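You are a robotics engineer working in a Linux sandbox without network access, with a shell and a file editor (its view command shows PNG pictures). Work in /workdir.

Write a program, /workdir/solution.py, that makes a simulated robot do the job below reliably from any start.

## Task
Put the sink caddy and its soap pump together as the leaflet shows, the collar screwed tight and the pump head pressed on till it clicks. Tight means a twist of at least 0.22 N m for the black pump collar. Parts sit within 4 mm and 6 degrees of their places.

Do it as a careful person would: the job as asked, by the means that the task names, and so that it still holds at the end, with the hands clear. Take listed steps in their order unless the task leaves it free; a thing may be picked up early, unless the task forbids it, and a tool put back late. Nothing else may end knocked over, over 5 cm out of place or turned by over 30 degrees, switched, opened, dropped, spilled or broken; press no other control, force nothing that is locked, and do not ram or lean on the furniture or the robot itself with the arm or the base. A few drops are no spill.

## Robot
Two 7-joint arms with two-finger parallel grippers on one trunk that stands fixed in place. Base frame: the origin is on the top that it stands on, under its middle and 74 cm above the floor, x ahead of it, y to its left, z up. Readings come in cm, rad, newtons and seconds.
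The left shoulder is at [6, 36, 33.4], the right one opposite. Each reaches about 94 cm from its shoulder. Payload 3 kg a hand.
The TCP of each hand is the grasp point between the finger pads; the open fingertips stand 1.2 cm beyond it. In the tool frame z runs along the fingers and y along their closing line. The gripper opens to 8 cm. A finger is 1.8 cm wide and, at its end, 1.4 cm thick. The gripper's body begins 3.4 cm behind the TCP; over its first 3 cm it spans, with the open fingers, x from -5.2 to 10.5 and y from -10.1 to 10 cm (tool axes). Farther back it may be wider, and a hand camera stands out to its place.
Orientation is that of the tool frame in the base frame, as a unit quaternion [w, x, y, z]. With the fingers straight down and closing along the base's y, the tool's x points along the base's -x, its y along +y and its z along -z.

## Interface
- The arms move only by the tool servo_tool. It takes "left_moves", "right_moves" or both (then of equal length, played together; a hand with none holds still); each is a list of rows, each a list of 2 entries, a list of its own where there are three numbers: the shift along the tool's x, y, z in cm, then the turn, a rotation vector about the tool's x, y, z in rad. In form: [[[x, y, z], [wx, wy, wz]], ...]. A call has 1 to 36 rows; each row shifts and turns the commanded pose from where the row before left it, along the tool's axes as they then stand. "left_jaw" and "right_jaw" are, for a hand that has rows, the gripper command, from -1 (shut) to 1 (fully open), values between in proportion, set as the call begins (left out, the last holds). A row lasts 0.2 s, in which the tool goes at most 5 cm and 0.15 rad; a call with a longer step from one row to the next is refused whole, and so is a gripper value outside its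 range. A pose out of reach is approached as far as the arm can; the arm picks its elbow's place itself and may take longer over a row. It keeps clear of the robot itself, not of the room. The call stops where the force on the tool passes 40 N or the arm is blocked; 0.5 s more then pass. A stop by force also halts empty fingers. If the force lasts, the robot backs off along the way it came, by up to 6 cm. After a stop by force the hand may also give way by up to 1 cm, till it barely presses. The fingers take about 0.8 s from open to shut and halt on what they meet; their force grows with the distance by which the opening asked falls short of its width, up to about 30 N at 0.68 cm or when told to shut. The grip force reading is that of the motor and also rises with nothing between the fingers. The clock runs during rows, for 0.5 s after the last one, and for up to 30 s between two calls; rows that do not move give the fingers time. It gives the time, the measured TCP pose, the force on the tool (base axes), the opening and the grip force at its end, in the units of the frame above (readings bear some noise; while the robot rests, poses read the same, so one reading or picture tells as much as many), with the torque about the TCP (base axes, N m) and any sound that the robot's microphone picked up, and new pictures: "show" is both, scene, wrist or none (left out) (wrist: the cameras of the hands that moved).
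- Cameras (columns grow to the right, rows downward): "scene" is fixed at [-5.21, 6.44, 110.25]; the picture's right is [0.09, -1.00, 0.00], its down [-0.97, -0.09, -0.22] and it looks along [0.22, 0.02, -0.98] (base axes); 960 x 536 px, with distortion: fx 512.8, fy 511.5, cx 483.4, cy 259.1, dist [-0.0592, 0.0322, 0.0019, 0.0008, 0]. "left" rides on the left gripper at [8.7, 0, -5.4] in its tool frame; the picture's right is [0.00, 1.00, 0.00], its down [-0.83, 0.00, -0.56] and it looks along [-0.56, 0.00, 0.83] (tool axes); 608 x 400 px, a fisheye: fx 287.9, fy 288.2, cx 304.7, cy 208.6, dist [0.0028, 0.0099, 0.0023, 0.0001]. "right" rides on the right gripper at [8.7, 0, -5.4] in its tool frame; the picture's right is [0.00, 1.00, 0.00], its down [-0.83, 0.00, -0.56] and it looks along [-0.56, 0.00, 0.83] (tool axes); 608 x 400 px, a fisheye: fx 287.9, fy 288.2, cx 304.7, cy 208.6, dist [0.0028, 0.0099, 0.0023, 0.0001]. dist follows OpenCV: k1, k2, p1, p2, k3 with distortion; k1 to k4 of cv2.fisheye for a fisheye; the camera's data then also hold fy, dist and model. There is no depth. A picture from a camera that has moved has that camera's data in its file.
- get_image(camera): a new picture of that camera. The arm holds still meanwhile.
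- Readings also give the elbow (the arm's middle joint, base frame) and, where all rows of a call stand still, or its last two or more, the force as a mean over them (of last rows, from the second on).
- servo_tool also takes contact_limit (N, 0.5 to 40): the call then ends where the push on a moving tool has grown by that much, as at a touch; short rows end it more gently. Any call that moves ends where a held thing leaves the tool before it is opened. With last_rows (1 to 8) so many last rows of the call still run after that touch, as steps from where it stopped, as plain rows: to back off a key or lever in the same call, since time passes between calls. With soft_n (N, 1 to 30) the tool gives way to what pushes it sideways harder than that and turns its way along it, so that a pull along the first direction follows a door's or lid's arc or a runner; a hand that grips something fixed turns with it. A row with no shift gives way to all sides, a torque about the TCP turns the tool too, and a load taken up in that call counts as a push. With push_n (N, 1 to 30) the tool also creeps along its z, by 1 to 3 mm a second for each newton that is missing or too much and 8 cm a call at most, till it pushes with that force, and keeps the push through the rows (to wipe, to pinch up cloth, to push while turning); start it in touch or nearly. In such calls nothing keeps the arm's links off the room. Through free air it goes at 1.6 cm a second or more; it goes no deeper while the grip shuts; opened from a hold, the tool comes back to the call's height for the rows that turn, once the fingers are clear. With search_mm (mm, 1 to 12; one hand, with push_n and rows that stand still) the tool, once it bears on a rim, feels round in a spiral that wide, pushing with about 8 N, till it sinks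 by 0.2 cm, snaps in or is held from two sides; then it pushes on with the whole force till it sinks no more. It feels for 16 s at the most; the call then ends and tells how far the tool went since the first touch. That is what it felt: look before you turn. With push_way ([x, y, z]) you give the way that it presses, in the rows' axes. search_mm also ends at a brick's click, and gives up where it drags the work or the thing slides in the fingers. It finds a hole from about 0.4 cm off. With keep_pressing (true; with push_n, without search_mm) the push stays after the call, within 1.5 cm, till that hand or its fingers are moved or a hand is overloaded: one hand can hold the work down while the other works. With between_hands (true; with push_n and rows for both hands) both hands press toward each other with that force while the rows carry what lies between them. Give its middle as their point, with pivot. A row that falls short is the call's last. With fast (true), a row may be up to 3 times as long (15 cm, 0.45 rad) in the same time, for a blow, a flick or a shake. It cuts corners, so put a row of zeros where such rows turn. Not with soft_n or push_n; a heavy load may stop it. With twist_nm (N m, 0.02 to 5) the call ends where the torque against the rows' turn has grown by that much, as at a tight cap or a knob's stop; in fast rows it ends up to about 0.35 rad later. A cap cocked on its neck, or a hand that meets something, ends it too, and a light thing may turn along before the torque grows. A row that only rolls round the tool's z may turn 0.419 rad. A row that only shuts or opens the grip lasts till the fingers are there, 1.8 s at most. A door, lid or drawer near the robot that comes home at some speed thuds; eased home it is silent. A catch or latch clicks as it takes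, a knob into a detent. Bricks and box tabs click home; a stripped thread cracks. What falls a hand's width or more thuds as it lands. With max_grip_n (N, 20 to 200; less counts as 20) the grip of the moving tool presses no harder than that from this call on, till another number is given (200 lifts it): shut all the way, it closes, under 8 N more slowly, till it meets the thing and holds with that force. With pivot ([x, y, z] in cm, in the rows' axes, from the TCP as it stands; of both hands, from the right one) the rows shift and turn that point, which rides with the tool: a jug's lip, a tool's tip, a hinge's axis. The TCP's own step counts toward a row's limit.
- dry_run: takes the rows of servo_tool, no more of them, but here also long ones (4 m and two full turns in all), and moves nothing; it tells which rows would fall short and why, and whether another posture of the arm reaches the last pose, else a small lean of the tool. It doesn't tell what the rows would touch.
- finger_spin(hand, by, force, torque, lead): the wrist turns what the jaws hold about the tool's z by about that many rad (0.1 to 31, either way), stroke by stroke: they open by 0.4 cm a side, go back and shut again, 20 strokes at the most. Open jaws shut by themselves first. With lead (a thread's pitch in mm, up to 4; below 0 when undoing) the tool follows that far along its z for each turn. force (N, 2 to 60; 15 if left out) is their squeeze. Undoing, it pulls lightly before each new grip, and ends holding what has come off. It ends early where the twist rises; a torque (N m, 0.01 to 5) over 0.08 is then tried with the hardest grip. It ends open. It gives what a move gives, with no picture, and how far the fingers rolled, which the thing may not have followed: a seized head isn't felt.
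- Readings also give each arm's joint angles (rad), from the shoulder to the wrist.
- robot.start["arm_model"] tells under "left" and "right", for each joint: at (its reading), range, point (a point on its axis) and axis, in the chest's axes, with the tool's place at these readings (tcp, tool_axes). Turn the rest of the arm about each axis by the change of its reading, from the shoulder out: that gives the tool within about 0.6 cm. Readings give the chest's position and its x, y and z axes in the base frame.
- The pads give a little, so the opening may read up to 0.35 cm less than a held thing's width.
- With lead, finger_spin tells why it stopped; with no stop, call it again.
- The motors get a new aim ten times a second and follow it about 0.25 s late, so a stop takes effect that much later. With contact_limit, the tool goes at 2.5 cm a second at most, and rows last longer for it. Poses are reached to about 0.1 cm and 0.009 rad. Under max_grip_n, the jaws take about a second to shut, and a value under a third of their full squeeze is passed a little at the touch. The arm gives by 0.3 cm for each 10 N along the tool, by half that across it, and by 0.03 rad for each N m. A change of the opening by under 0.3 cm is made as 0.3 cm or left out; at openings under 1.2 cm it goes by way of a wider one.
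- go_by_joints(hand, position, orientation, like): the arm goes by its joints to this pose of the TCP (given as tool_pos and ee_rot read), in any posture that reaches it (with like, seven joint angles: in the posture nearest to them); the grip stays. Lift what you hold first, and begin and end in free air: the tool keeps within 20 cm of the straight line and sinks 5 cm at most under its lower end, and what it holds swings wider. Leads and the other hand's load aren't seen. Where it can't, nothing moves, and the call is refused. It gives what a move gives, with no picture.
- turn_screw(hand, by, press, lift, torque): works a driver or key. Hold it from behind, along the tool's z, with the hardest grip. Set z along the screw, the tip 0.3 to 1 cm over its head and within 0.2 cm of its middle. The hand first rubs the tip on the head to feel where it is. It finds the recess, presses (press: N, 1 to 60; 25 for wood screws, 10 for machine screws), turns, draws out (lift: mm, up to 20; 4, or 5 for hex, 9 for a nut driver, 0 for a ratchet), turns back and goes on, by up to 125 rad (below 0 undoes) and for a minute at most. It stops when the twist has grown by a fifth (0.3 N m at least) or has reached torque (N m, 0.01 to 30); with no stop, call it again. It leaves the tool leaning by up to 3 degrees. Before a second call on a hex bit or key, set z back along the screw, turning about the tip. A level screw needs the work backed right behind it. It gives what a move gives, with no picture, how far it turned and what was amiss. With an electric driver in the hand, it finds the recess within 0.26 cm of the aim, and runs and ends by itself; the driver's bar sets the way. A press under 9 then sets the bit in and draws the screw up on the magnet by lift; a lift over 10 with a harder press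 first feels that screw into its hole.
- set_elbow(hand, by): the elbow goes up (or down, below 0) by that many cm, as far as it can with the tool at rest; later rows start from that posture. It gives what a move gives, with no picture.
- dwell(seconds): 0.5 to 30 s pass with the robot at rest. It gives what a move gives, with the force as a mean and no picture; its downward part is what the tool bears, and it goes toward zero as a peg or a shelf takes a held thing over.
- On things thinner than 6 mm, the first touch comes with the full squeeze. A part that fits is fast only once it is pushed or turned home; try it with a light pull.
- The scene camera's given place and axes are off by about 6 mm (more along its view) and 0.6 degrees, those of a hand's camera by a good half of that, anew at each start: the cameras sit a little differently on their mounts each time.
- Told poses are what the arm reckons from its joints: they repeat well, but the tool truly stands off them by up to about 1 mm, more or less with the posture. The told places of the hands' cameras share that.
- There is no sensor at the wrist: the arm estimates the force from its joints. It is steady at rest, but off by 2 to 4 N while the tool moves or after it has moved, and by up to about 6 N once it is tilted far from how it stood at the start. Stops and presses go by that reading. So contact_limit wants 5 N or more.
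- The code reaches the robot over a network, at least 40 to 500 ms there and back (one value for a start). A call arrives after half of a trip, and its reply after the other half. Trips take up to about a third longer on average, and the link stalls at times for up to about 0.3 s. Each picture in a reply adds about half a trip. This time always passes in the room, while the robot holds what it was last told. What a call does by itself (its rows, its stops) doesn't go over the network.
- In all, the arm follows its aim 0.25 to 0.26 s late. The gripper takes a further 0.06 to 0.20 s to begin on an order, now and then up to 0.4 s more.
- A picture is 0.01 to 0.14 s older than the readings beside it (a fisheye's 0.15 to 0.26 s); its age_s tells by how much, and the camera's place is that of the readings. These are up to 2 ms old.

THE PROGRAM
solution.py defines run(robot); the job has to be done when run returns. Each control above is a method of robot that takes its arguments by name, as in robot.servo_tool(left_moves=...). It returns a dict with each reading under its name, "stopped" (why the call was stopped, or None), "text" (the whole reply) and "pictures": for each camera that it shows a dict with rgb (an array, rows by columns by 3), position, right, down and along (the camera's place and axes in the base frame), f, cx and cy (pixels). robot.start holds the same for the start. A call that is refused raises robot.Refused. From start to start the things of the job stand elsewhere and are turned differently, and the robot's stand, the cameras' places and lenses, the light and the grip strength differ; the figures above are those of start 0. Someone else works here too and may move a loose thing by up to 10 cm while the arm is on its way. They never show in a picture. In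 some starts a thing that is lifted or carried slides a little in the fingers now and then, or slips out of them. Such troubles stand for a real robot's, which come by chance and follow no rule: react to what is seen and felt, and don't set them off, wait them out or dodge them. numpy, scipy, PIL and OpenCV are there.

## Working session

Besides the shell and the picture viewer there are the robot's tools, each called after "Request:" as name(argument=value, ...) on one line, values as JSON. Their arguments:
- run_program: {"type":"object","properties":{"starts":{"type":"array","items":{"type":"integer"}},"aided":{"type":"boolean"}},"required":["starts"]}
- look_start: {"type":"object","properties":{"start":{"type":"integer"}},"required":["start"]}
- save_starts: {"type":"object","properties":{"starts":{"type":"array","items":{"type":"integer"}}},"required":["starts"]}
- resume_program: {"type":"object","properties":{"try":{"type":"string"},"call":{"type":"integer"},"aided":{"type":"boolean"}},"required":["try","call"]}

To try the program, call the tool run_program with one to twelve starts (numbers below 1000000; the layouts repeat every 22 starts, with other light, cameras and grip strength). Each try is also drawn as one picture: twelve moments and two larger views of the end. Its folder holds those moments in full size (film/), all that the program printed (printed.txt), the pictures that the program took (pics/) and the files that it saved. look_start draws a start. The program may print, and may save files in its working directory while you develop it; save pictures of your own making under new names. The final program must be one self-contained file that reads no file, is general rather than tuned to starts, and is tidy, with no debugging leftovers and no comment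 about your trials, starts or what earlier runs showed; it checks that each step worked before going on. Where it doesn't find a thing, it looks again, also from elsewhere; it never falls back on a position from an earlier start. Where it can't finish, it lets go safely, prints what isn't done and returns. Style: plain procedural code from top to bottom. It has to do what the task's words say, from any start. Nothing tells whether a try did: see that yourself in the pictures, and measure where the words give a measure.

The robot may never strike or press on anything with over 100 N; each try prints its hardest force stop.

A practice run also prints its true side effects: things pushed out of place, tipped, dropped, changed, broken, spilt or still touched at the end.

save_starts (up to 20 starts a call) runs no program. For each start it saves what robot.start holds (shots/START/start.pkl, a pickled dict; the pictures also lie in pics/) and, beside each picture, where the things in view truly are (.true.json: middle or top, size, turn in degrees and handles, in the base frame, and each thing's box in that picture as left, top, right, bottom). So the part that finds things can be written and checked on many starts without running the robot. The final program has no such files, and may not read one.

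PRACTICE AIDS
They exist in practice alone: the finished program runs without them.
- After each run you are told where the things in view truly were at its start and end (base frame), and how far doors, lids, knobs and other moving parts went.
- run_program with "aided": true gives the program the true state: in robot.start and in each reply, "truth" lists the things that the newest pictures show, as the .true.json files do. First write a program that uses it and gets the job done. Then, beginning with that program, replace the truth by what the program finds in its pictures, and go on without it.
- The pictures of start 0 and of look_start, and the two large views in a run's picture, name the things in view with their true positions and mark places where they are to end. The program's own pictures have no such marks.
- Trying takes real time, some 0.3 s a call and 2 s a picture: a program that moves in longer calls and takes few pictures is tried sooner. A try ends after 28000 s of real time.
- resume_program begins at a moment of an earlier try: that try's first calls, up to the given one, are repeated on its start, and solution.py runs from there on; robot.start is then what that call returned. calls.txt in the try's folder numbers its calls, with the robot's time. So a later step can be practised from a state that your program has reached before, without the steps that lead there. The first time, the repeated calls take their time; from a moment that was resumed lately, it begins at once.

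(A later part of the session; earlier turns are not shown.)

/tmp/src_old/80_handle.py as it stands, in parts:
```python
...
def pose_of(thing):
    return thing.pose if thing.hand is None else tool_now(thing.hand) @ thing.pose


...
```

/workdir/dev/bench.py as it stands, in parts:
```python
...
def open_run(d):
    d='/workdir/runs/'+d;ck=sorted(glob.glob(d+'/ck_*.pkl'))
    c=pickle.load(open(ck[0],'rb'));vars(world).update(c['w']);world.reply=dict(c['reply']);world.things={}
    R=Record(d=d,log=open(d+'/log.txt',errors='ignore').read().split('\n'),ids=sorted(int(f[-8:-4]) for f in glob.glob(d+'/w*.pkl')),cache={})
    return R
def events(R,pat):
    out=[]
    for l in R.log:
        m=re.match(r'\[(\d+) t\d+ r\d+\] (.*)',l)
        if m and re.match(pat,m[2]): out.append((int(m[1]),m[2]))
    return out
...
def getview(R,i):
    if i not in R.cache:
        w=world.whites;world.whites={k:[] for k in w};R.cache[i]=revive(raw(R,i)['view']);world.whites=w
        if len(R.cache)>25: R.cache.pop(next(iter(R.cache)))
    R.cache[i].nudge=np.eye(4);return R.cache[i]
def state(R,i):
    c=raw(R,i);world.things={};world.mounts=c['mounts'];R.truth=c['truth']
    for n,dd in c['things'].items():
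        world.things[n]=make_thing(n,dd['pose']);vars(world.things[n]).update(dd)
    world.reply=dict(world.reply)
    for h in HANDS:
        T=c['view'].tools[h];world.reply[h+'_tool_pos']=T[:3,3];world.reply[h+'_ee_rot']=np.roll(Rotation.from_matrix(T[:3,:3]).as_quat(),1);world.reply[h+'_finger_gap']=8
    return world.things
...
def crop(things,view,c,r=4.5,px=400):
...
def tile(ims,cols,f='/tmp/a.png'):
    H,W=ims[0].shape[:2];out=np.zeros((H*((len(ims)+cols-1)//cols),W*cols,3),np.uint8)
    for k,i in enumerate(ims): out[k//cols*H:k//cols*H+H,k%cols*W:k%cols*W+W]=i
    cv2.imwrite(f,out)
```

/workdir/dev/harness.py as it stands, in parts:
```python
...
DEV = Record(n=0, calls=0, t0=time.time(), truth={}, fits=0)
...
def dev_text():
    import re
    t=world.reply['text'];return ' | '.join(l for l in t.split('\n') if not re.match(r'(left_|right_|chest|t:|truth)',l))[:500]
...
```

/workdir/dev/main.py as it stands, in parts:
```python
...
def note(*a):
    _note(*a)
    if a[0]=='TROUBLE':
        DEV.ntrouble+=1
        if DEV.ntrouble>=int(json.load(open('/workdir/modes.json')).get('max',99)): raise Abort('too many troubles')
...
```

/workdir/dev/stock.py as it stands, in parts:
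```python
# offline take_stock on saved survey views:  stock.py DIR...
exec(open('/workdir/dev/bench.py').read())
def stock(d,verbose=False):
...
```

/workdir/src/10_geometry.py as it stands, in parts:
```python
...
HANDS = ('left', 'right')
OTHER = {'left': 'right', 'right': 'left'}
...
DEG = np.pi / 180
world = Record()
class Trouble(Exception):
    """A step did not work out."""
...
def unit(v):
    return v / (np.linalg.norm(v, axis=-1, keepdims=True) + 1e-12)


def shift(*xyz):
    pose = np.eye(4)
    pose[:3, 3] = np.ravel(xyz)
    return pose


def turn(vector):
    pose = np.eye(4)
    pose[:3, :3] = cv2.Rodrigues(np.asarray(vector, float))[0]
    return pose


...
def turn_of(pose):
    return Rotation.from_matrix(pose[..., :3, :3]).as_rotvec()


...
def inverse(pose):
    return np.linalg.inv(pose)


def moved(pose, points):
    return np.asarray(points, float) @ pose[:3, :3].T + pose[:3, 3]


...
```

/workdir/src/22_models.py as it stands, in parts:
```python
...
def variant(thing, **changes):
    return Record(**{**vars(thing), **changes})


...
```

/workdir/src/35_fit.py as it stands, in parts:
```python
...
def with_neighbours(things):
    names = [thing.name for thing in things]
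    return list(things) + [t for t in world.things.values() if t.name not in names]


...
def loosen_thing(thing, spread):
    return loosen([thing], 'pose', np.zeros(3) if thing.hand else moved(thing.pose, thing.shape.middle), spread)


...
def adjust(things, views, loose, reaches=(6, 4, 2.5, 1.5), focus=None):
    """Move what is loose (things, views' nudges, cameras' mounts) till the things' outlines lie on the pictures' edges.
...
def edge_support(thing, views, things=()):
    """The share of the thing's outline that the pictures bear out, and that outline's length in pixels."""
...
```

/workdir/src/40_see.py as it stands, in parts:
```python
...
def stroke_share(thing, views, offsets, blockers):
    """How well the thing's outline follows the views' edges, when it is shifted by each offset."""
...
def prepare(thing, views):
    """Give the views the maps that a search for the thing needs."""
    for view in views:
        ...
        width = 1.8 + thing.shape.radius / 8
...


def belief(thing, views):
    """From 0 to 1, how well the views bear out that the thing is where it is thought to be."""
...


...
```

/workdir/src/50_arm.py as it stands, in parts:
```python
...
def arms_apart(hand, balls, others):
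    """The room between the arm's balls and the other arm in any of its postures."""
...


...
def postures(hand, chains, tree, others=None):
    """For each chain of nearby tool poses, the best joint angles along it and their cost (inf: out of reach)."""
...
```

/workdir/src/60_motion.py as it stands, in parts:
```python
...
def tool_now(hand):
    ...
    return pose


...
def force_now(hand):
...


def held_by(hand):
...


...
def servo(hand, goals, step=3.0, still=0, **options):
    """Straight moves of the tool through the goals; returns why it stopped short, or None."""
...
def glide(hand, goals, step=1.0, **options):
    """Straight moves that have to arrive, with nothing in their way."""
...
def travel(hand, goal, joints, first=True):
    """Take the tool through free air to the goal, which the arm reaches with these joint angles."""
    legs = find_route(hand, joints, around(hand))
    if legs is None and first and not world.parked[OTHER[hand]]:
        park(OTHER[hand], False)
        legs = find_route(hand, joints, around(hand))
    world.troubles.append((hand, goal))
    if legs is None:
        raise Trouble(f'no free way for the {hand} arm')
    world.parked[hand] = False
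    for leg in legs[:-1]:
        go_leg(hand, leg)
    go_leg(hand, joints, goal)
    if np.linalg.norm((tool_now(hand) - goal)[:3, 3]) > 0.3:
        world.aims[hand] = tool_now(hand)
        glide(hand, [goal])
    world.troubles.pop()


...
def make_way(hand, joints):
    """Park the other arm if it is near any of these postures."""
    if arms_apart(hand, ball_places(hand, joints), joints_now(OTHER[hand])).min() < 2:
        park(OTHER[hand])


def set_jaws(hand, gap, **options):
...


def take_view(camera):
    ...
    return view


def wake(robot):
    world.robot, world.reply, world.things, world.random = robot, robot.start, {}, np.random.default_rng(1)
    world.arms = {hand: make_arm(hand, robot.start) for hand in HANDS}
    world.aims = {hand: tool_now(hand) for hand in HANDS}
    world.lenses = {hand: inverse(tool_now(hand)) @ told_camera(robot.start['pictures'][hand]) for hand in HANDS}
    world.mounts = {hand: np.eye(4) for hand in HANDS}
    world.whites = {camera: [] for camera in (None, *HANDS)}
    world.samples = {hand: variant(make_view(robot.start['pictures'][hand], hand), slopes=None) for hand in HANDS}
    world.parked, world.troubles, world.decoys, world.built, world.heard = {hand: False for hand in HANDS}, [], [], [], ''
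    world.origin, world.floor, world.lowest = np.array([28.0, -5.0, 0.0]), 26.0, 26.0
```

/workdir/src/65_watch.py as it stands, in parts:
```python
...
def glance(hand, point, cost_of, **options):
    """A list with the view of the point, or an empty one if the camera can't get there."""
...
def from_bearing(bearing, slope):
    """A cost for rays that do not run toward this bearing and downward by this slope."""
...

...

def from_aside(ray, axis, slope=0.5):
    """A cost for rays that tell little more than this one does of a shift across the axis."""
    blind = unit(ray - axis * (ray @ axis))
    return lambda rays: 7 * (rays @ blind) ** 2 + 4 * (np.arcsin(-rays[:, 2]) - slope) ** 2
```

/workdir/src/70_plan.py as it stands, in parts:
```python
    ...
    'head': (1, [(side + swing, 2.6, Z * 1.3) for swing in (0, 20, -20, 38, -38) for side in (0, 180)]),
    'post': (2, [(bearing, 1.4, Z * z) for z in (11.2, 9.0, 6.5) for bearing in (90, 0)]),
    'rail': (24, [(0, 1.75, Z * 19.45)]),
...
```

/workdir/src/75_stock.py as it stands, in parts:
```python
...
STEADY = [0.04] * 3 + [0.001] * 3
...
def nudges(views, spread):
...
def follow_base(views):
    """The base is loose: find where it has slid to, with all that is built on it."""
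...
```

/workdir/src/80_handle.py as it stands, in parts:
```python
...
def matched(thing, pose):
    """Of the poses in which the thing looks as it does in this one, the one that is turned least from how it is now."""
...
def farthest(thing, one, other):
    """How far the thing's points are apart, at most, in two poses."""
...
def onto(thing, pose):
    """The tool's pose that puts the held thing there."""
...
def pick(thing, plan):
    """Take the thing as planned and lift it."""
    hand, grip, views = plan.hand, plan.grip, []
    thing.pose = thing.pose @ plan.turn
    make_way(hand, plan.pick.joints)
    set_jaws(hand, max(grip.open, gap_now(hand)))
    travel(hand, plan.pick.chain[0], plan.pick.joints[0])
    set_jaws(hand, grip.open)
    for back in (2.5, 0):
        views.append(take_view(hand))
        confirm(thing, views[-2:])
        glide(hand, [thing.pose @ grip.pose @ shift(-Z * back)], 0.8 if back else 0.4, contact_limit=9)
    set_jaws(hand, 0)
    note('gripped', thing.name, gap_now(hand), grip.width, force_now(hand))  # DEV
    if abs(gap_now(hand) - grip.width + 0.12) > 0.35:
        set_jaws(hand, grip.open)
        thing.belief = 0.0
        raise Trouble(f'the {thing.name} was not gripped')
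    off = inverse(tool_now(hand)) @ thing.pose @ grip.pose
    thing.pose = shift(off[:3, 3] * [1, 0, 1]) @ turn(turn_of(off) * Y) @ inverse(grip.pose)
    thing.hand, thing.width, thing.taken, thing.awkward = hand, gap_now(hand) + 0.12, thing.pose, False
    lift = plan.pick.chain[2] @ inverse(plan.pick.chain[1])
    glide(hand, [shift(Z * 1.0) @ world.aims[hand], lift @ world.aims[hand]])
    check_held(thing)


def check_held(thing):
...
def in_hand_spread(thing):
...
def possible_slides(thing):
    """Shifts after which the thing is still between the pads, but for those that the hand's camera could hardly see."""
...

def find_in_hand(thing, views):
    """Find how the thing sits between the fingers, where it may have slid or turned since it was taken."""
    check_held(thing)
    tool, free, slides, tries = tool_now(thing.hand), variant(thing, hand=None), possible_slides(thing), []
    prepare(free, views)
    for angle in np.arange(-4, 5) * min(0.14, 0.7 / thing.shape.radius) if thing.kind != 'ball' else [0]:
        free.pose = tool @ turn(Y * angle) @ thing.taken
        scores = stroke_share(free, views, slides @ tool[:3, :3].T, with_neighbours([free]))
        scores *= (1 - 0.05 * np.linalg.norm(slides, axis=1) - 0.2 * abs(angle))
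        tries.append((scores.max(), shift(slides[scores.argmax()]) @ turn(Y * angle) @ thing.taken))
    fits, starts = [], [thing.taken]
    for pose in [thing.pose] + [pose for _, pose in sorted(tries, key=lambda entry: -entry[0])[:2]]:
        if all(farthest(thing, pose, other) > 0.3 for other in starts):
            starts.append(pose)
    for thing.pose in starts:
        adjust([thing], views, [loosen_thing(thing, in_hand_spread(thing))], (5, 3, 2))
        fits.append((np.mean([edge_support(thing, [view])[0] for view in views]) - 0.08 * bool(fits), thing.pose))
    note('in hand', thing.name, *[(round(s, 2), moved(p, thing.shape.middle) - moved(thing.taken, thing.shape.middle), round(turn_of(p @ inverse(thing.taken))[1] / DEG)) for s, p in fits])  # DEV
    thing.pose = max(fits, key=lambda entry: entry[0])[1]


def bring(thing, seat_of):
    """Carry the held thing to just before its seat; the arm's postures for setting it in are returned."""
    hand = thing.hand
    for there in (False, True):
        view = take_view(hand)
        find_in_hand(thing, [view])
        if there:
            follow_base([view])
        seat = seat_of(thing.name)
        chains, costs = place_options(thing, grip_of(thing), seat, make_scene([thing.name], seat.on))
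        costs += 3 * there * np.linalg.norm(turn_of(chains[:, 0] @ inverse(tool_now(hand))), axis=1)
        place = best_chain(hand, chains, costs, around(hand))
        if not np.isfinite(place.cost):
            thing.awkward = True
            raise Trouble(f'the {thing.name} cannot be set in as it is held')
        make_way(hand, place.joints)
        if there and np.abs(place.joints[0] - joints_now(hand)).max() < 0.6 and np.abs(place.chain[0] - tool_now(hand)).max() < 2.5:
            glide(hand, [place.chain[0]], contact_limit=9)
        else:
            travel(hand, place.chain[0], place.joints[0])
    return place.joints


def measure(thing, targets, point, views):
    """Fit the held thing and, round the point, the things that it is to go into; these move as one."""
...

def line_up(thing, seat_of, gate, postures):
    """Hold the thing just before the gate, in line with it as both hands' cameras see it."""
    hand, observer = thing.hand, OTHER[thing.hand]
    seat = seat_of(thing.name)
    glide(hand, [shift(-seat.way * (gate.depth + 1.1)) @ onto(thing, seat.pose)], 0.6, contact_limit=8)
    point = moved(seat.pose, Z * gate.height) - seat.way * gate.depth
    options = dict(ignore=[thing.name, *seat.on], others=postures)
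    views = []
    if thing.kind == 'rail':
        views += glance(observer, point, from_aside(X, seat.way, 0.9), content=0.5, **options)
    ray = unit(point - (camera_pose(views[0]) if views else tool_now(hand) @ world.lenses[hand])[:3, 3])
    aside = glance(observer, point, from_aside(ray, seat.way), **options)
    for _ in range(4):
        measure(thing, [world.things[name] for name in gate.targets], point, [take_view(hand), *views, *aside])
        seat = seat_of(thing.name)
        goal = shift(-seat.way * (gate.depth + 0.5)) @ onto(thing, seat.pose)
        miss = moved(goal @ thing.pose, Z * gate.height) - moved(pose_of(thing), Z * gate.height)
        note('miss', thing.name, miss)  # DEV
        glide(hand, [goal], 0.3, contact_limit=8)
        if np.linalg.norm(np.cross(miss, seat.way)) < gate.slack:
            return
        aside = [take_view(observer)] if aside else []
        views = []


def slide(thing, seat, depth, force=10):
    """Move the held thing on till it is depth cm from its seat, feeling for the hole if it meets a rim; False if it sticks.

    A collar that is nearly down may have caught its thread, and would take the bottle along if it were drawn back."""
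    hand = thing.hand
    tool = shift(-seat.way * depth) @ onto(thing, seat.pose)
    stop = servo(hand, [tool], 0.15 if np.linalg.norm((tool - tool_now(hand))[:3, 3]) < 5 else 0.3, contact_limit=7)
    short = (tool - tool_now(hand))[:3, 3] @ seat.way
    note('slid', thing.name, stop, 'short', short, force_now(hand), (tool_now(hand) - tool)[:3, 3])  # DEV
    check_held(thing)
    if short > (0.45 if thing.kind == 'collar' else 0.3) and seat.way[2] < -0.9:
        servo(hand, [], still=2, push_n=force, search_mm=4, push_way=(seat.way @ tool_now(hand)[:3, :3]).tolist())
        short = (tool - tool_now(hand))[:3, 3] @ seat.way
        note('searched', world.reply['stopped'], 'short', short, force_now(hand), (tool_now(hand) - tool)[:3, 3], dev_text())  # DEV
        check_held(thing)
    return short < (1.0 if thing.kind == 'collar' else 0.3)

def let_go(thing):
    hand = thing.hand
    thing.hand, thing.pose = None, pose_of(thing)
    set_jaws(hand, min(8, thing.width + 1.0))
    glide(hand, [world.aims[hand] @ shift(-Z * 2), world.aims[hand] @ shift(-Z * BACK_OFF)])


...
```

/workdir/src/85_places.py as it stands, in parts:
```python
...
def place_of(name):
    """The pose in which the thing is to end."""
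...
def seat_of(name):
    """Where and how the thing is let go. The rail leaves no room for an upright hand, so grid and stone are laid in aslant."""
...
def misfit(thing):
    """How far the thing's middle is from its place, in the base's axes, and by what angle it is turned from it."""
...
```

```bash
cd /workdir
grep -h "\] after" runs/018_start{47,60,52,55,65,46}/log.txt | cut -c1-210; cat dev/bench.py; cat dev/plans.py
```

```text
[66 t128 r333] after bottle [27.59 25.68  6.37] s0.81 lean[-0.08  0.19] [0.78 0.71] [0.02 0.04 0.03] 0.0 TRUE bottle=[27.6, 25.7, 6.4] y0.0 t0
[171 t364 r761] after barrel [27.64 25.57  7.52] s0.38 lean[0.37 0.01] [0.35 0.31] [0.16 0.03 0.07] 0.01 TRUE barrel=[20.2, 20.6, 2.2] y105.0 t99
[102 t224 r473] after bottle [32.69 10.67  6.45] s0.73 lean[-0.34 -0.06] [0.68 0.62] [-0.03  0.05 -0.02] 0.0 TRUE bottle=[32.5, 10.6, 6.4] y0.0 t0
[128 t271 r544] after barrel [32.67 10.68  7.6 ] s0.54 lean[0.13 0.05] [0.53 0.48] [-0.06 -0.02  0.05] 0.01 TRUE barrel=[32.6, 10.6, 7.5] y-105.0 t0
[213 t407 r758] after plunger [32.71 10.74 14.46] s0.63 lean[-0.82 -0.02] [0.63 0.57] [-0.15 -0.09  0.06] 0.01 TRUE plunger=[32.6, 10.7, 14.4] y69.0 t2
[241 t461 r850] after collar [32.69 10.62 13.41] s0.87 lean[-0.01 -0.02] [0.74 0.34 0.66] [ 0.04 -0.14  0.96] 0.0 TRUE collar=[32.6, 10.6, 13.3] y164.0 t0
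[256 t584 r1029] after collar [32.78 10.58 12.54] s0.62 lean[ 0.09 -0.16] [0.66 0.6  0.3  0.31] [ 0.09 -0.15  0.09] 0.0 TRUE collar=[32.6, 10.6, 12.4] y157.0 t0
[304 t680 r1205] after head [30.7  10.79 16.55] s0.72 lean[-3.3   0.13] [0.7  0.17 0.63] [ 0.02 -0.02 -0.03] 0.07 TRUE head=[30.6, 10.8, 16.5] y-93.0 t3
[63 t124 r324] after post 1 [37.7  15.24  6.91] s0.74 lean[ 0.37 -0.08] [0.7  0.63] [-0.02  0.01  0.06] 0.02 TRUE post 1=[46.3, -12.0, 7.5] y0.0 t0
[92 t168 r403] after post 2 [37.78 -0.72  6.87] s0.86 lean[ 0.15 -0.09] [0.86 0.78] [ 0.01 -0.01  0.05] 0.0 TRUE post 2=[37.8, 15.3, 6.9] y90.0 t0
[194 t322 r684] after rail [38.18  7.26 11.99] s0.15 lean[  4.06 -57.15] [0.06 0.06] [ 0.03  0.04 -0.03] 0.02 TRUE rail=[37.5, 7.2, 2.9] y-4.0 t90
[66 t121 r326] after post 1 [37.8  15.35  6.97] s0.70 lean[-0.05 -0.15] [0.69 0.61] [-0.02  0.    0.1 ] 0.0 TRUE post 1=[46.3, -12.0, 7.5] y0.0 t0
[119 t198 r489] after post 2 [37.78 -0.68  6.95] s0.64 lean[ 0.07 -0.23] [0.6  0.54] [ 0.01 -0.02  0.11] 0.01 TRUE post 2=[37.8, 15.3, 6.9] y91.0 t0
[173 t287 r643] after rail [37.83  6.84 12.06] s0.72 lean[  0.2 -57.3] [0.68 0.61] [ 0.08 -0.07 -0.02] 0.0 TRUE rail=[37.8, 6.8, 11.9] y0.0 t90
[200 t336 r730] after cup [32.25  2.03  3.05] s0.73 lean[-0.23 -0.26] [0.56 0.5 ] [ 0.04 -0.04 -0.03] 0.01 TRUE cup=[32.1, 2.0, 3.1] y-46.0 t0
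[227 t385 r801] after grid [32.39 11.58  2.66] s0.54 lean[ 5.22 -0.05] [0.5  0.46 0.21] [ 0.17 -0.04  0.17] 0.09 TRUE grid=[31.2, 11.6, 2.9] y90.0 t8
[231 t395 r822] after grid [32.39 11.58  2.66] s0.54 lean[ 5.16 -0.04] [0.5  0.45 0.45] [ 0.17 -0.04  0.16] 0.09 TRUE grid=[31.2, 11.6, 2.9] y90.0 t8
[235 t405 r843] after grid [32.39 11.58  2.67] s0.54 lean[ 5.23 -0.06] [0.5  0.45 0.45] [ 0.17 -0.04  0.17] 0.09 TRUE grid=[31.2, 11.6, 2.9] y90.0 t8
[239 t415 r861] after grid [32.39 11.58  2.67] s0.54 lean[ 5.22 -0.05] [0.5  0.45 0.45] [ 0.17 -0.04  0.17] 0.09 TRUE grid=[31.2, 11.6, 2.9] y90.0 t8
[243 t424 r879] after grid [32.39 11.58  2.66] s0.54 lean[ 5.2  -0.05] [0.49 0.46 0.45] [ 0.17 -0.04  0.17] 0.09 TRUE grid=[31.2, 11.6, 2.9] y90.0 t8
[247 t435 r898] after grid [32.39 11.58  2.66] s0.54 lean[ 5.2  -0.05] [0.5  0.46 0.45] [ 0.17 -0.04  0.17] 0.09 TRUE grid=[31.2, 11.6, 2.9] y90.0 t8
# replay helpers for runs made with dev/harness.py
import re
exec(open('/workdir/dev/sv.py').read())
def open_run(d):
    d='/workdir/runs/'+d;ck=sorted(glob.glob(d+'/ck_*.pkl'))
    c=pickle.load(open(ck[0],'rb'));vars(world).update(c['w']);world.reply=dict(c['reply']);world.things={}
    R=Record(d=d,log=open(d+'/log.txt',errors='ignore').read().split('\n'),ids=sorted(int(f[-8:-4]) for f in glob.glob(d+'/w*.pkl')),cache={})
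    return R
def events(R,pat):
    out=[]
    for l in R.log:
        m=re.match(r'\[(\d+) t\d+ r\d+\] (.*)',l)
        if m and re.match(pat,m[2]): out.append((int(m[1]),m[2]))
    return out
def raw(R,i): return pickle.load(open('%s/w%04d.pkl'%(R.d,i),'rb'))
def getview(R,i):
    if i not in R.cache:
        w=world.whites;world.whites={k:[] for k in w};R.cache[i]=revive(raw(R,i)['view']);world.whites=w
        if len(R.cache)>25: R.cache.pop(next(iter(R.cache)))
    R.cache[i].nudge=np.eye(4);return R.cache[i]
def state(R,i):
    c=raw(R,i);world.things={};world.mounts=c['mounts'];R.truth=c['truth']
    for n,dd in c['things'].items():
        world.things[n]=make_thing(n,dd['pose']);vars(world.things[n]).update(dd)
    world.reply=dict(world.reply)
    for h in HANDS:
        T=c['view'].tools[h];world.reply[h+'_tool_pos']=T[:3,3];world.reply[h+'_ee_rot']=np.roll(Rotation.from_matrix(T[:3,:3]).as_quat(),1);world.reply[h+'_finger_gap']=8
    return world.things
def true_mid(R,n): return np.array(R.truth[n]['centre'])
def crop(things,view,c,r=4.5,px=400):
    uv=project(view,c);h=int(np.clip(r/np.linalg.norm(camera_pose(view)[:3,3]-c)*290,20,199))
    x,y=np.clip(uv-h,0,[608-2*h,400-2*h]).astype(int);im=view.image[y:y+2*h,x:x+2*h].astype(np.float32);sc=px/(2*h)
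    im=cv2.resize((np.clip(im/np.percentile(im,99.5),0,1)**0.8*255).astype(np.uint8),(px,px),interpolation=cv2.INTER_CUBIC)
    for t in things:
        s=outline(t,view,with_neighbours(things))
        if len(s[0]):
            for u,v in (project(view,moved(parent_pose(t,view)@t.pose,s[0]))-[x,y]+0.5)*sc-0.5: cv2.circle(im,(int(u*4),int(v*4)),4,(255,0,255) if t is things[0] else (0,255,255),-1,cv2.LINE_AA,2)
    return np.ascontiguousarray(im[::-1,::-1,::-1])
def tile(ims,cols,f='/tmp/a.png'):
    H,W=ims[0].shape[:2];out=np.zeros((H*((len(ims)+cols-1)//cols),W*cols,3),np.uint8)
    for k,i in enumerate(ims): out[k//cols*H:k//cols*H+H,k%cols*W:k%cols*W+W]=i
    cv2.imwrite(f,out)
# plan every step for the true layouts of shots/N (or 015 data):  plans.py N...
exec(open('/workdir/dev/sv.py').read())
NAMES={'square soap bottle':'bottle','white pump barrel':'barrel','steel valve ball':'ball','pump spring':'spring','pump plunger':'plunger','square rail post':'post','steel cloth rail':'rail','slatted drip grid':'grid','scouring stone':'stone','orange brush cup':'cup','wooden palm brush':'brush','black pump collar':'collar','steel pump head':'head','caddy leaflet':'leaflet','blue pump board':'pump board','blue caddy board':'caddy board','green caddy base':'base'}
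def layout(k):
    truth={}
    for s in (k,k+22):
        for f in glob.glob(f'/workdir/shots/{s}/pics/*.true.json'):
            j=json.load(open(f));L=[v for v in j.values() if isinstance(v,list)][0] if isinstance(j,dict) else j;post=0
            for t in L:
                n=NAMES.get(t['name'])
                if n=='post': post+=1;n='post %d'%post
                if n: truth.setdefault(n,t)
    for f in glob.glob('/workdir/runs/015_start*/truth.pkl'):
        if int(f.split('start')[1][:2])%22==k: truth.update(pickle.load(open(f,'rb')))
    for d in sorted(glob.glob('/workdir/runs/0*_start*')):
        ck=sorted(glob.glob(d+'/ck_*.pkl'))
        if ck and int(d.split('/')[-1][:3])>=17 and int(d.split('start')[1].split('_')[0])%22==k and int(ck[0][-8:-4])<70: truth.update(pickle.load(open(ck[0],'rb'))['truth'])
    wake(Record(start=load_start(k)));T=world.things=tthings(truth);world.floor=world.lowest=0;world.reply=dict(world.reply)
    if not all(n in T for n in LEVELS): return None
    world.origin=T['base'].pose[:3,3]*[1,1,0]
    for h in HANDS: world.reply[h+'_joint angles']=world.arms[h].rest
    for n,t in T.items():
        if n not in FURNITURE+('barrel','post 1','post 2','rail'): t.pose=settle(t,t.pose)
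    for n in PUMP+CADDY:
        if n not in T: T[n]=make_thing(n,shift(100,0,0));T[n].missing=True
    return T
if __name__=='__main__':
    only=[a for a in sys.argv[1:] if not a.isdigit()]
    for k in map(int,filter(str.isdigit,sys.argv[1:])):
        T=layout(k);out=[]
        if T is None: print(k,'no plates');continue
        for n in PUMP+CADDY:
            if not hasattr(T[n],'missing') and (not only or n in only):
                t0=time.time();p=plan_move(T[n],seat_of(n),setting_hands(n));dt=time.time()-t0
                if p is None or p.cost>6 or dt>8 or only: out.append('%s@%s %s %.0fs'%(n,np.round(middle_of(T[n])[:2]),p and (p.hand,round(float(p.cost),1),round(p.grip.open-p.grip.width,1)),dt))
            elif not only: out.append('?'+n)
            T[n].pose=place_of(n)
        print(k,'; '.join(out),flush=True)
```

```bash
cd /workdir; mkdir -p /tmp/m; cat > /tmp/m/a.py <<'E'
exec(open('/workdir/dev/bench.py').read())
ims=[]
for d in sorted(os.listdir('/workdir/runs')):
    if d[:3] not in('017','018') or not glob.glob('/workdir/runs/%s/ck_*'%d): continue
    R=open_run(d)
    for i,l in events(R,'after (barrel|bottle)'):
        ids=[k for k in R.ids if k<=i][-2:]
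        T=state(R,ids[-1]);views=[getview(R,k) for k in ids]
        world.built=['bottle']
        if 'bottle' in l[:14]:
            world.built=[];follow_base(views);b=T['bottle'];b.pose=matched(b,place_of('bottle'));adjust([b],views,[loosen_thing(b,[.2,.2,.2,.02,.02,.06])]+nudges(views,STEADY),(5,3,2,1.5))
        else: follow_base(views)
        t=T['barrel'];t.hand=None;t.pose=place_of('barrel');prepare(t,views)
        adjust([t],views,[loosen_thing(t,[.2,.2,.2,.02,.02,.06])]+nudges(views,STEADY),(5,3,2,1.5))
        top=variant(t,shape=variant(t.shape,edges=t.shape.edges[t.shape.edges[:,0,2]>11.0],sharp=t.shape.sharp[t.shape.edges[:,0,2]>11.0]))
        print(d,i,l[:14],'all %.2f'%edge_support(t,views)[0],'top %.2f'%edge_support(top,views)[0],'belief %.2f'%belief(t,views),misfit(t)[0].round(2),R.truth['barrel']['centre'])
        ims+=[crop([t],v,moved(t.pose,Z*11),3,200) for v in views]
tile(ims,8)
E
OPENBLAS_NUM_THREADS=1 python /tmp/m/a.py
```

```text
Traceback (most recent call last):
  File "/tmp/m/a.py", line 11, in <module>
    world.built=[];follow_base(views);b=T['bottle'];b.pose=matched(b,place_of('bottle'));adjust([b],views,[loosen_thing(b,[.2,.2,.2,.02,.02,.06])]+nudges(views,STEADY),(5,3,2,1.5))
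                   ~~~~~~~~~~~^^^^^^^
  File "/workdir/src/75_stock.py", line 148, in follow_base
    note('base', middle_of(base), turn_of(base.pose)[2] / DEG, was[0], support, length, tr('base'))  # DEV
                                                                                        ^^
NameError: name 'tr' is not defined. Did you mean: 'str'?
```

```bash
cd /workdir; cat dev/sv.py | head -30; sed -i '2a tr=lambda *a:""\ndev_fit=lambda *a,**k:None' dev/bench.py; sed -i 's/^exec(open(.\/workdir\/dev\/sv.py.).read())$/&/' dev/bench.py; head -6 dev/bench.py; OPENBLAS_NUM_THREADS=1 python /tmp/m/a.py 2>&1 | grep -v "^base\|^search\|^  "
```

```text
exec(open('/workdir/dev/data.py').read())
def note(*a): pass
def dev_view(v): pass
def dev_fit(*a): pass
def revive(v):
    pic=dict(rgb=v.image,position=v.told[:3,3],right=v.told[:3,0],down=v.told[:3,1],along=v.told[:3,2],model='fisheye' if v.fisheye else None,dist=v.dist,f=v.focal[0],fy=v.focal[1],cx=v.centre[0],cy=v.centre[1])
    w=make_view(pic,v.hand);w.tools=v.tools;w.id=getattr(v,'id',0)
    if hasattr(v,'gaps'): w.boxes={h:hand_boxes(v.gaps[h]) for h in HANDS};w.balls={h:ball_places(h,v.joints[h])[0] for h in HANDS}
    else: w.boxes,w.balls=v.boxes,v.balls
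    return w
def load15(s):
    d='/workdir/runs/015_start%d'%s
    st=pickle.load(open(d+'/start.pkl','rb'));wake(Record(start=st))
    V=[revive(pickle.load(open(f,'rb'))['view']) for f in sorted(glob.glob(d+'/w*.pkl'))]
    return st,V,pickle.load(open(d+'/truth.pkl','rb'))
def tthings(truth):
    out={}
    for n,t in truth.items():
        th=make_thing(n,np.eye(4));R=turn(Z*(t['yaw']+90)*DEG)
        if t['tilt']>60 and n!='ball': R=turn(Z*(t['yaw']+90)*DEG)@turn(-Y*np.pi/2)
        th.pose=shift(t['centre'])@R@shift(-th.shape.middle);th.truth=t;out[n]=th
    return out
S15=[22,25,26,28,32,33,35,37,38,40,41,43]
def calib15(s):
    st,V,tr=load15(s);world.things=T=tthings(tr);world.origin=T['base'].pose[:3,3]*[1,1,0]
    big=[T[n] for n in ('base',*BOARDS)]
    loose=[loosen_thing(t,[1,1,0.03,0.001,0.001,0.03]) for t in big]+[loosen([world.mounts],h,world.lenses[h][:3,3],[0.3]*3+[0.006]*3) for h in HANDS]
    loose+=[loosen([v],'nudge',np.zeros(3),STEADY) for v in V[1:]];adjust(big,V[1:],loose,(8,5,3,2))
    return st,V,tr
# replay helpers for runs made with dev/harness.py
import re
tr=lambda *a:""
dev_fit=lambda *a,**k:None
exec(open('/workdir/dev/sv.py').read())
def open_run(d):
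017_start22 63 after bottle [ all 0.29 top 0.12 belief 0.27 [ 0.08 -0.02  0.05] [46.7, 26.8, 6.7]
017_start22 93 after barrel [ all 0.57 top 0.62 belief 0.56 [ 0.01 -0.19  0.08] [32.7, 15.5, 7.5]
017_start23 67 after bottle [ all 0.28 top 0.21 belief 0.26 [-0.17 -0.08  0.11] [45.3, 32.6, 6.7]
017_start23 93 after barrel [ all 0.54 top 0.56 belief 0.54 [0.03 0.03 0.04] [32.7, 20.7, 7.5]
017_start27 64 after bottle [ all 0.31 top 0.21 belief 0.29 [ 0.   -0.04 -0.13] [43.9, 32.3, 6.7]
017_start27 88 after barrel [ all 0.51 top 0.56 belief 0.48 [ 0.    0.01 -0.04] [32.6, 20.7, 7.5]
018_start47 66 after bottle [ all 0.61 top 0.40 belief 0.57 [-0.02  0.04 -0.23] [40.3, 37.6, 6.7]
018_start47 171 after barrel [ all 0.37 top 0.17 belief 0.34 [0.16 0.03 0.06] [20.2, 20.6, 2.2]
018_start60 102 after bottle [ all 0.30 top 0.10 belief 0.28 [-0.04  0.05 -0.22] [45.3, 22.6, 6.7]
018_start60 128 after barrel [ all 0.54 top 0.59 belief 0.53 [-0.06 -0.01  0.06] [32.6, 10.6, 7.5]
```

```bash
cd /workdir; cp -r src /tmp/src_ctx8; python - <<'E'
import re
def sub(f,a,b,n=1):
    s=open('src/'+f).read();assert s.count(a)>=1,(f,a);assert n!=1 or s.count(a)==1,(f,a,s.count(a));open('src/'+f,'w').write(s.replace(a,b))
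sub('70_plan.py','for z in (11.2, 9.0, 6.5)','for z in (9.8, 11.2, 6.5)')
sub('60_motion.py','if legs is None and first and not world.parked[OTHER[hand]]:','if legs is None and first and not world.parked[OTHER[hand]] and not held_by(OTHER[hand]):')
sub('60_motion.py','''    """Park the other arm if it is near any of these postures."""
    if arms_apart(''','''    """Park the other arm if it is near any of these postures."""
    if not held_by(OTHER[hand]) and arms_apart(''')
sub('65_watch.py','''def from_aside(ray, axis, slope=0.5):
    """A cost for rays that tell little more than this one does of a shift across the axis."""
    blind = unit(ray - axis * (ray @ axis))
    return lambda rays: 7 * (rays @ blind) ** 2 + 4 * (np.arcsin(-rays[:, 2]) - slope) ** 2
''','''def from_aside(ray):
    """A cost for rays that tell little more than this one does of a level shift."""
    blind = unit(ray * [1, 1, 0])
    return lambda rays: 7 * (rays @ blind) ** 2 + 4 * (np.arcsin(-rays[:, 2]) - 0.5) ** 2


def from_front(slope):
    """A cost for rays that do not show a post from the front and a little from the right."""
    return lambda rays: from_bearing(15, slope)(rays) + 20 * np.maximum(0.1 - rays[:, 1], 0)
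''')
sub('80_handle.py','''        set_jaws(hand, grip.open)
        thing.belief = 0.0
''','''        set_jaws(hand, grip.open)
        world.troubles.append((hand, world.aims[hand]))
        thing.belief = 0.0
''')
s=open('src/80_handle.py').read()
a=s.index('def find_in_hand');b=s.index('def bring')
s=s[:a]+'''def fit_in_hand(thing, views, angles):
    """Fit the held thing from the likeliest of its slides and of these turns between the pads."""
    tool, free, slides, tries = tool_now(thing.hand), variant(thing, hand=None), possible_slides(thing), []
    prepare(free, views)
    for angle in angles:
        free.pose = tool @ turn(Y * angle) @ thing.taken
        scores = stroke_share(free, views, slides @ tool[:3, :3].T, with_neighbours([free]))
        scores *= (1 - 0.05 * np.linalg.norm(slides, axis=1) - 0.2 * abs(angle))
        tries.append((scores.max(), shift(slides[scores.argmax()]) @ turn(Y * angle) @ thing.taken))
    fits, starts = [], [thing.taken]
    for pose in [thing.pose] + [pose for _, pose in sorted(tries, key=lambda entry: -entry[0])[:2]]:
        if all(farthest(thing, pose, other) > 0.3 for other in starts):
            starts.append(pose)
    for thing.pose in starts:
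        adjust([thing], views, [loosen_thing(thing, in_hand_spread(thing))], (5, 3, 2))
        fits.append((np.mean([edge_support(thing, [view])[0] for view in views]) - 0.08 * bool(fits), thing.pose))
    thing.pose = max(fits, key=lambda entry: entry[0])[1]
    note('in hand', thing.name, edge_support(thing, views)[0], *[(round(s, 2), moved(p, thing.shape.middle) - moved(thing.taken, thing.shape.middle), round(turn_of(p @ inverse(thing.taken))[1] / DEG)) for s, p in fits])  # DEV
    return edge_support(thing, views)[0]


def find_in_hand(thing, views):
    """Find how the thing sits between the fingers, where it may have slid or turned since it was taken."""
    check_held(thing)
    step = min(0.14, 0.7 / thing.shape.radius)
    support = fit_in_hand(thing, views, [0] if thing.kind == 'ball' else np.arange(-4, 5) * step)
    if support < 0.3 and thing.kind != 'ball':
        support = fit_in_hand(thing, views, np.arange(-1.2, 1.2, step))
    if support < 0.24 and world.doubts.count(thing.name) < 2:
        world.doubts.append(thing.name)
        thing.belief = 0.0
        raise Trouble(f'it is not clear how the {thing.name} is held')


'''+s[b:]
a=s.index('def line_up');b=s.index('def let_go')
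s=s[:a]+'''def line_up(thing, seat_of, gate, postures):
    """Hold the thing just before the gate, in line with it as both hands' cameras see it."""
    hand, observer = thing.hand, OTHER[thing.hand]
    seat = seat_of(thing.name)
    glide(hand, [shift(-seat.way * (gate.depth + 1.1)) @ onto(thing, seat.pose)], 0.6, contact_limit=8)
    point = moved(seat.pose, Z * gate.height) - seat.way * gate.depth
    ray = point - (tool_now(hand) @ world.lenses[hand])[:3, 3]
    sides = [(from_front(70), 0.5), (from_front(15), 0.5)] if thing.kind == 'rail' else [(from_aside(ray), 1.8)]
    views = [view for cost_of, content in sides
             for view in glance(observer, point, cost_of, ignore=[thing.name, *seat.on], others=postures, content=content)]
    for again in range(4):
        measure(thing, [world.things[name] for name in gate.targets], point, [take_view(hand), *views])
        seat = seat_of(thing.name)
        goal = shift(-seat.way * (gate.depth + 0.5)) @ onto(thing, seat.pose)
        miss = moved(goal @ thing.pose, Z * gate.height) - moved(pose_of(thing), Z * gate.height)
        note('miss', thing.name, miss)  # DEV
        glide(hand, [shift(miss) @ world.aims[hand] if again and thing.kind == 'rail' else goal], 0.3, contact_limit=8)
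        if np.linalg.norm(np.cross(miss, seat.way)) < gate.slack:
            return
        views = views[:-1] + [take_view(observer)] if views else []


def slide(thing, seat, depth):
    """Move the held thing on till it is depth cm from its seat, feeling for the hole if it meets a rim; False if it sticks.

    A collar that is nearly down may have caught its thread, and would take the bottle along if it were drawn back."""
    hand = thing.hand
    ahead = (onto(thing, seat.pose) - world.aims[hand])[:3, 3] @ seat.way - depth
    tool = shift(seat.way * ahead) @ world.aims[hand]
    stop = servo(hand, [tool], 0.15 if ahead < 5 else 0.3, contact_limit=7)
    short = (tool - tool_now(hand))[:3, 3] @ seat.way
    note('slid', thing.name, stop, 'short', short, force_now(hand), (tool_now(hand) - tool)[:3, 3])  # DEV
    check_held(thing)
    if short > (0.45 if thing.kind == 'collar' else 0.3) and seat.way[2] < -0.9:
        servo(hand, [], still=2, push_n=10, search_mm=4, push_way=(seat.way @ tool_now(hand)[:3, :3]).tolist())
        short = (tool - tool_now(hand))[:3, 3] @ seat.way
        note('searched', world.reply['stopped'], 'short', short, force_now(hand), (tool_now(hand) - tool)[:3, 3], dev_text())  # DEV
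        check_held(thing)
    return short < (1.0 if thing.kind == 'collar' else 0.3)


'''+s[b:]
open('src/80_handle.py','w').write(s)
sub('60_motion.py',"    world.parked, world.troubles, world.decoys, world.built, world.heard = {hand: False for hand in HANDS}, [], [], [], ''\n",
"    world.parked, world.heard = {hand: False for hand in HANDS}, ''\n    world.troubles, world.doubts, world.decoys, world.built = [], [], [], []\n")
E
grep -n "thing.belief" src/80_handle.py src/90_steps.py; ls /tmp/k; grep -n "" /tmp/k/[a-d].py | grep -i -n "ring\|percentile" | head
```

```text
src/80_handle.py:40:    dev_fit('confirm', [thing], views, None, seen, thing.belief)  # DEV
src/80_handle.py:41:    if seen < (0.12 if thing.kind == 'ball' else np.clip(0.55 * thing.belief, 0.2, 0.38)):
src/80_handle.py:42:        thing.pose, thing.belief = before, 0.0
src/80_handle.py:65:        thing.belief = 0.0
src/80_handle.py:126:        thing.belief = 0.0
src/80_handle.py:219:                thing.hand, thing.pose, thing.belief = None, pose_of(thing), 0.0
src/90_steps.py:153:            thing.belief = 0.0
src/90_steps.py:164:                thing = find(name) if thing.belief < 0.25 else thing
a.py
b.py
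c.py
d.py
e.py
f.py
g.py
rows.pkl
44:/tmp/k/b.py:19:for k in range(5): print(k,(hit&(w==k)).sum(),np.percentile(d[hit&(w==k)],[5,25,50,75,95]) if (hit&(w==k)).any() else '')
45:/tmp/k/b.py:20:print('free',np.percentile(d[~hit],[0,2,10,50]))
70:/tmp/k/c.py:20:    for k in range(5): print(k,(hit&(w==k)).sum(),np.percentile(d[hit&(w==k)],[5,25,50,75,95]) if (hit&(w==k)).any() else '')
71:/tmp/k/c.py:21:    print('free',np.percentile(d[~hit],[0,2,10,50]))
```

```bash
cd /workdir; cat /tmp/k/g.py; echo ------; cat /tmp/k/f.py | head -30
```

```text
exec(open('/workdir/dev/bench.py').read())
for d in ('017_start22','017_start23','017_start27','018_start47','018_start60'):
    R=open_run(d)
    for i,_ in events(R,'bore')[:3]:
        T=state(R,i);v=getview(R,i);b=T['barrel'];mouth=moved(b.pose,Z*D['yz'])
        adjust([b],[v],nudges([v],UNSURE),(6,4,2),mouth)
        a=np.linspace(0,2*np.pi,24,endpoint=False)
        ring=lambda r,z:project(v,moved(b.pose,np.stack([r*np.cos(a),r*np.sin(a),a*0+z],1)))
        L=v.image.astype(np.float32).mean(axis=2)
        floor=sample(L,np.vstack([ring(0.15,7.7),ring(0.35,7.7)]));wall=sample(L,ring(0.73,10));rim=sample(L,ring(0.95,11.77))
        g=sample(colour_map(v,'gold'),ring(0.63,10.4))
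        print(d,i,'floor',np.percentile(floor,[25,50]),'wall',np.median(wall).round(),'rim',np.median(rim).round(),'ratio %.2f %.2f'%(np.percentile(floor,25)/np.median(wall),np.percentile(floor,25)/np.median(rim)),'gold %.2f'%g.mean(),'angle %.1f'%(angle_between(mouth-camera_pose(v)[:3,3],-Z)/DEG))
------
__name__='x'
exec(open('/workdir/dev/plans.py').read())
import cProfile,pstats
T=layout(1);order=PUMP+CADDY
for m in order[:order.index('collar')]: T[m].pose=place_of(m)
pr=cProfile.Profile();pr.enable();p=plan_move(T['collar'],seat_of('collar'),HANDS);pr.disable()
pstats.Stats(pr).sort_stats('cumtime').print_stats(22)
```

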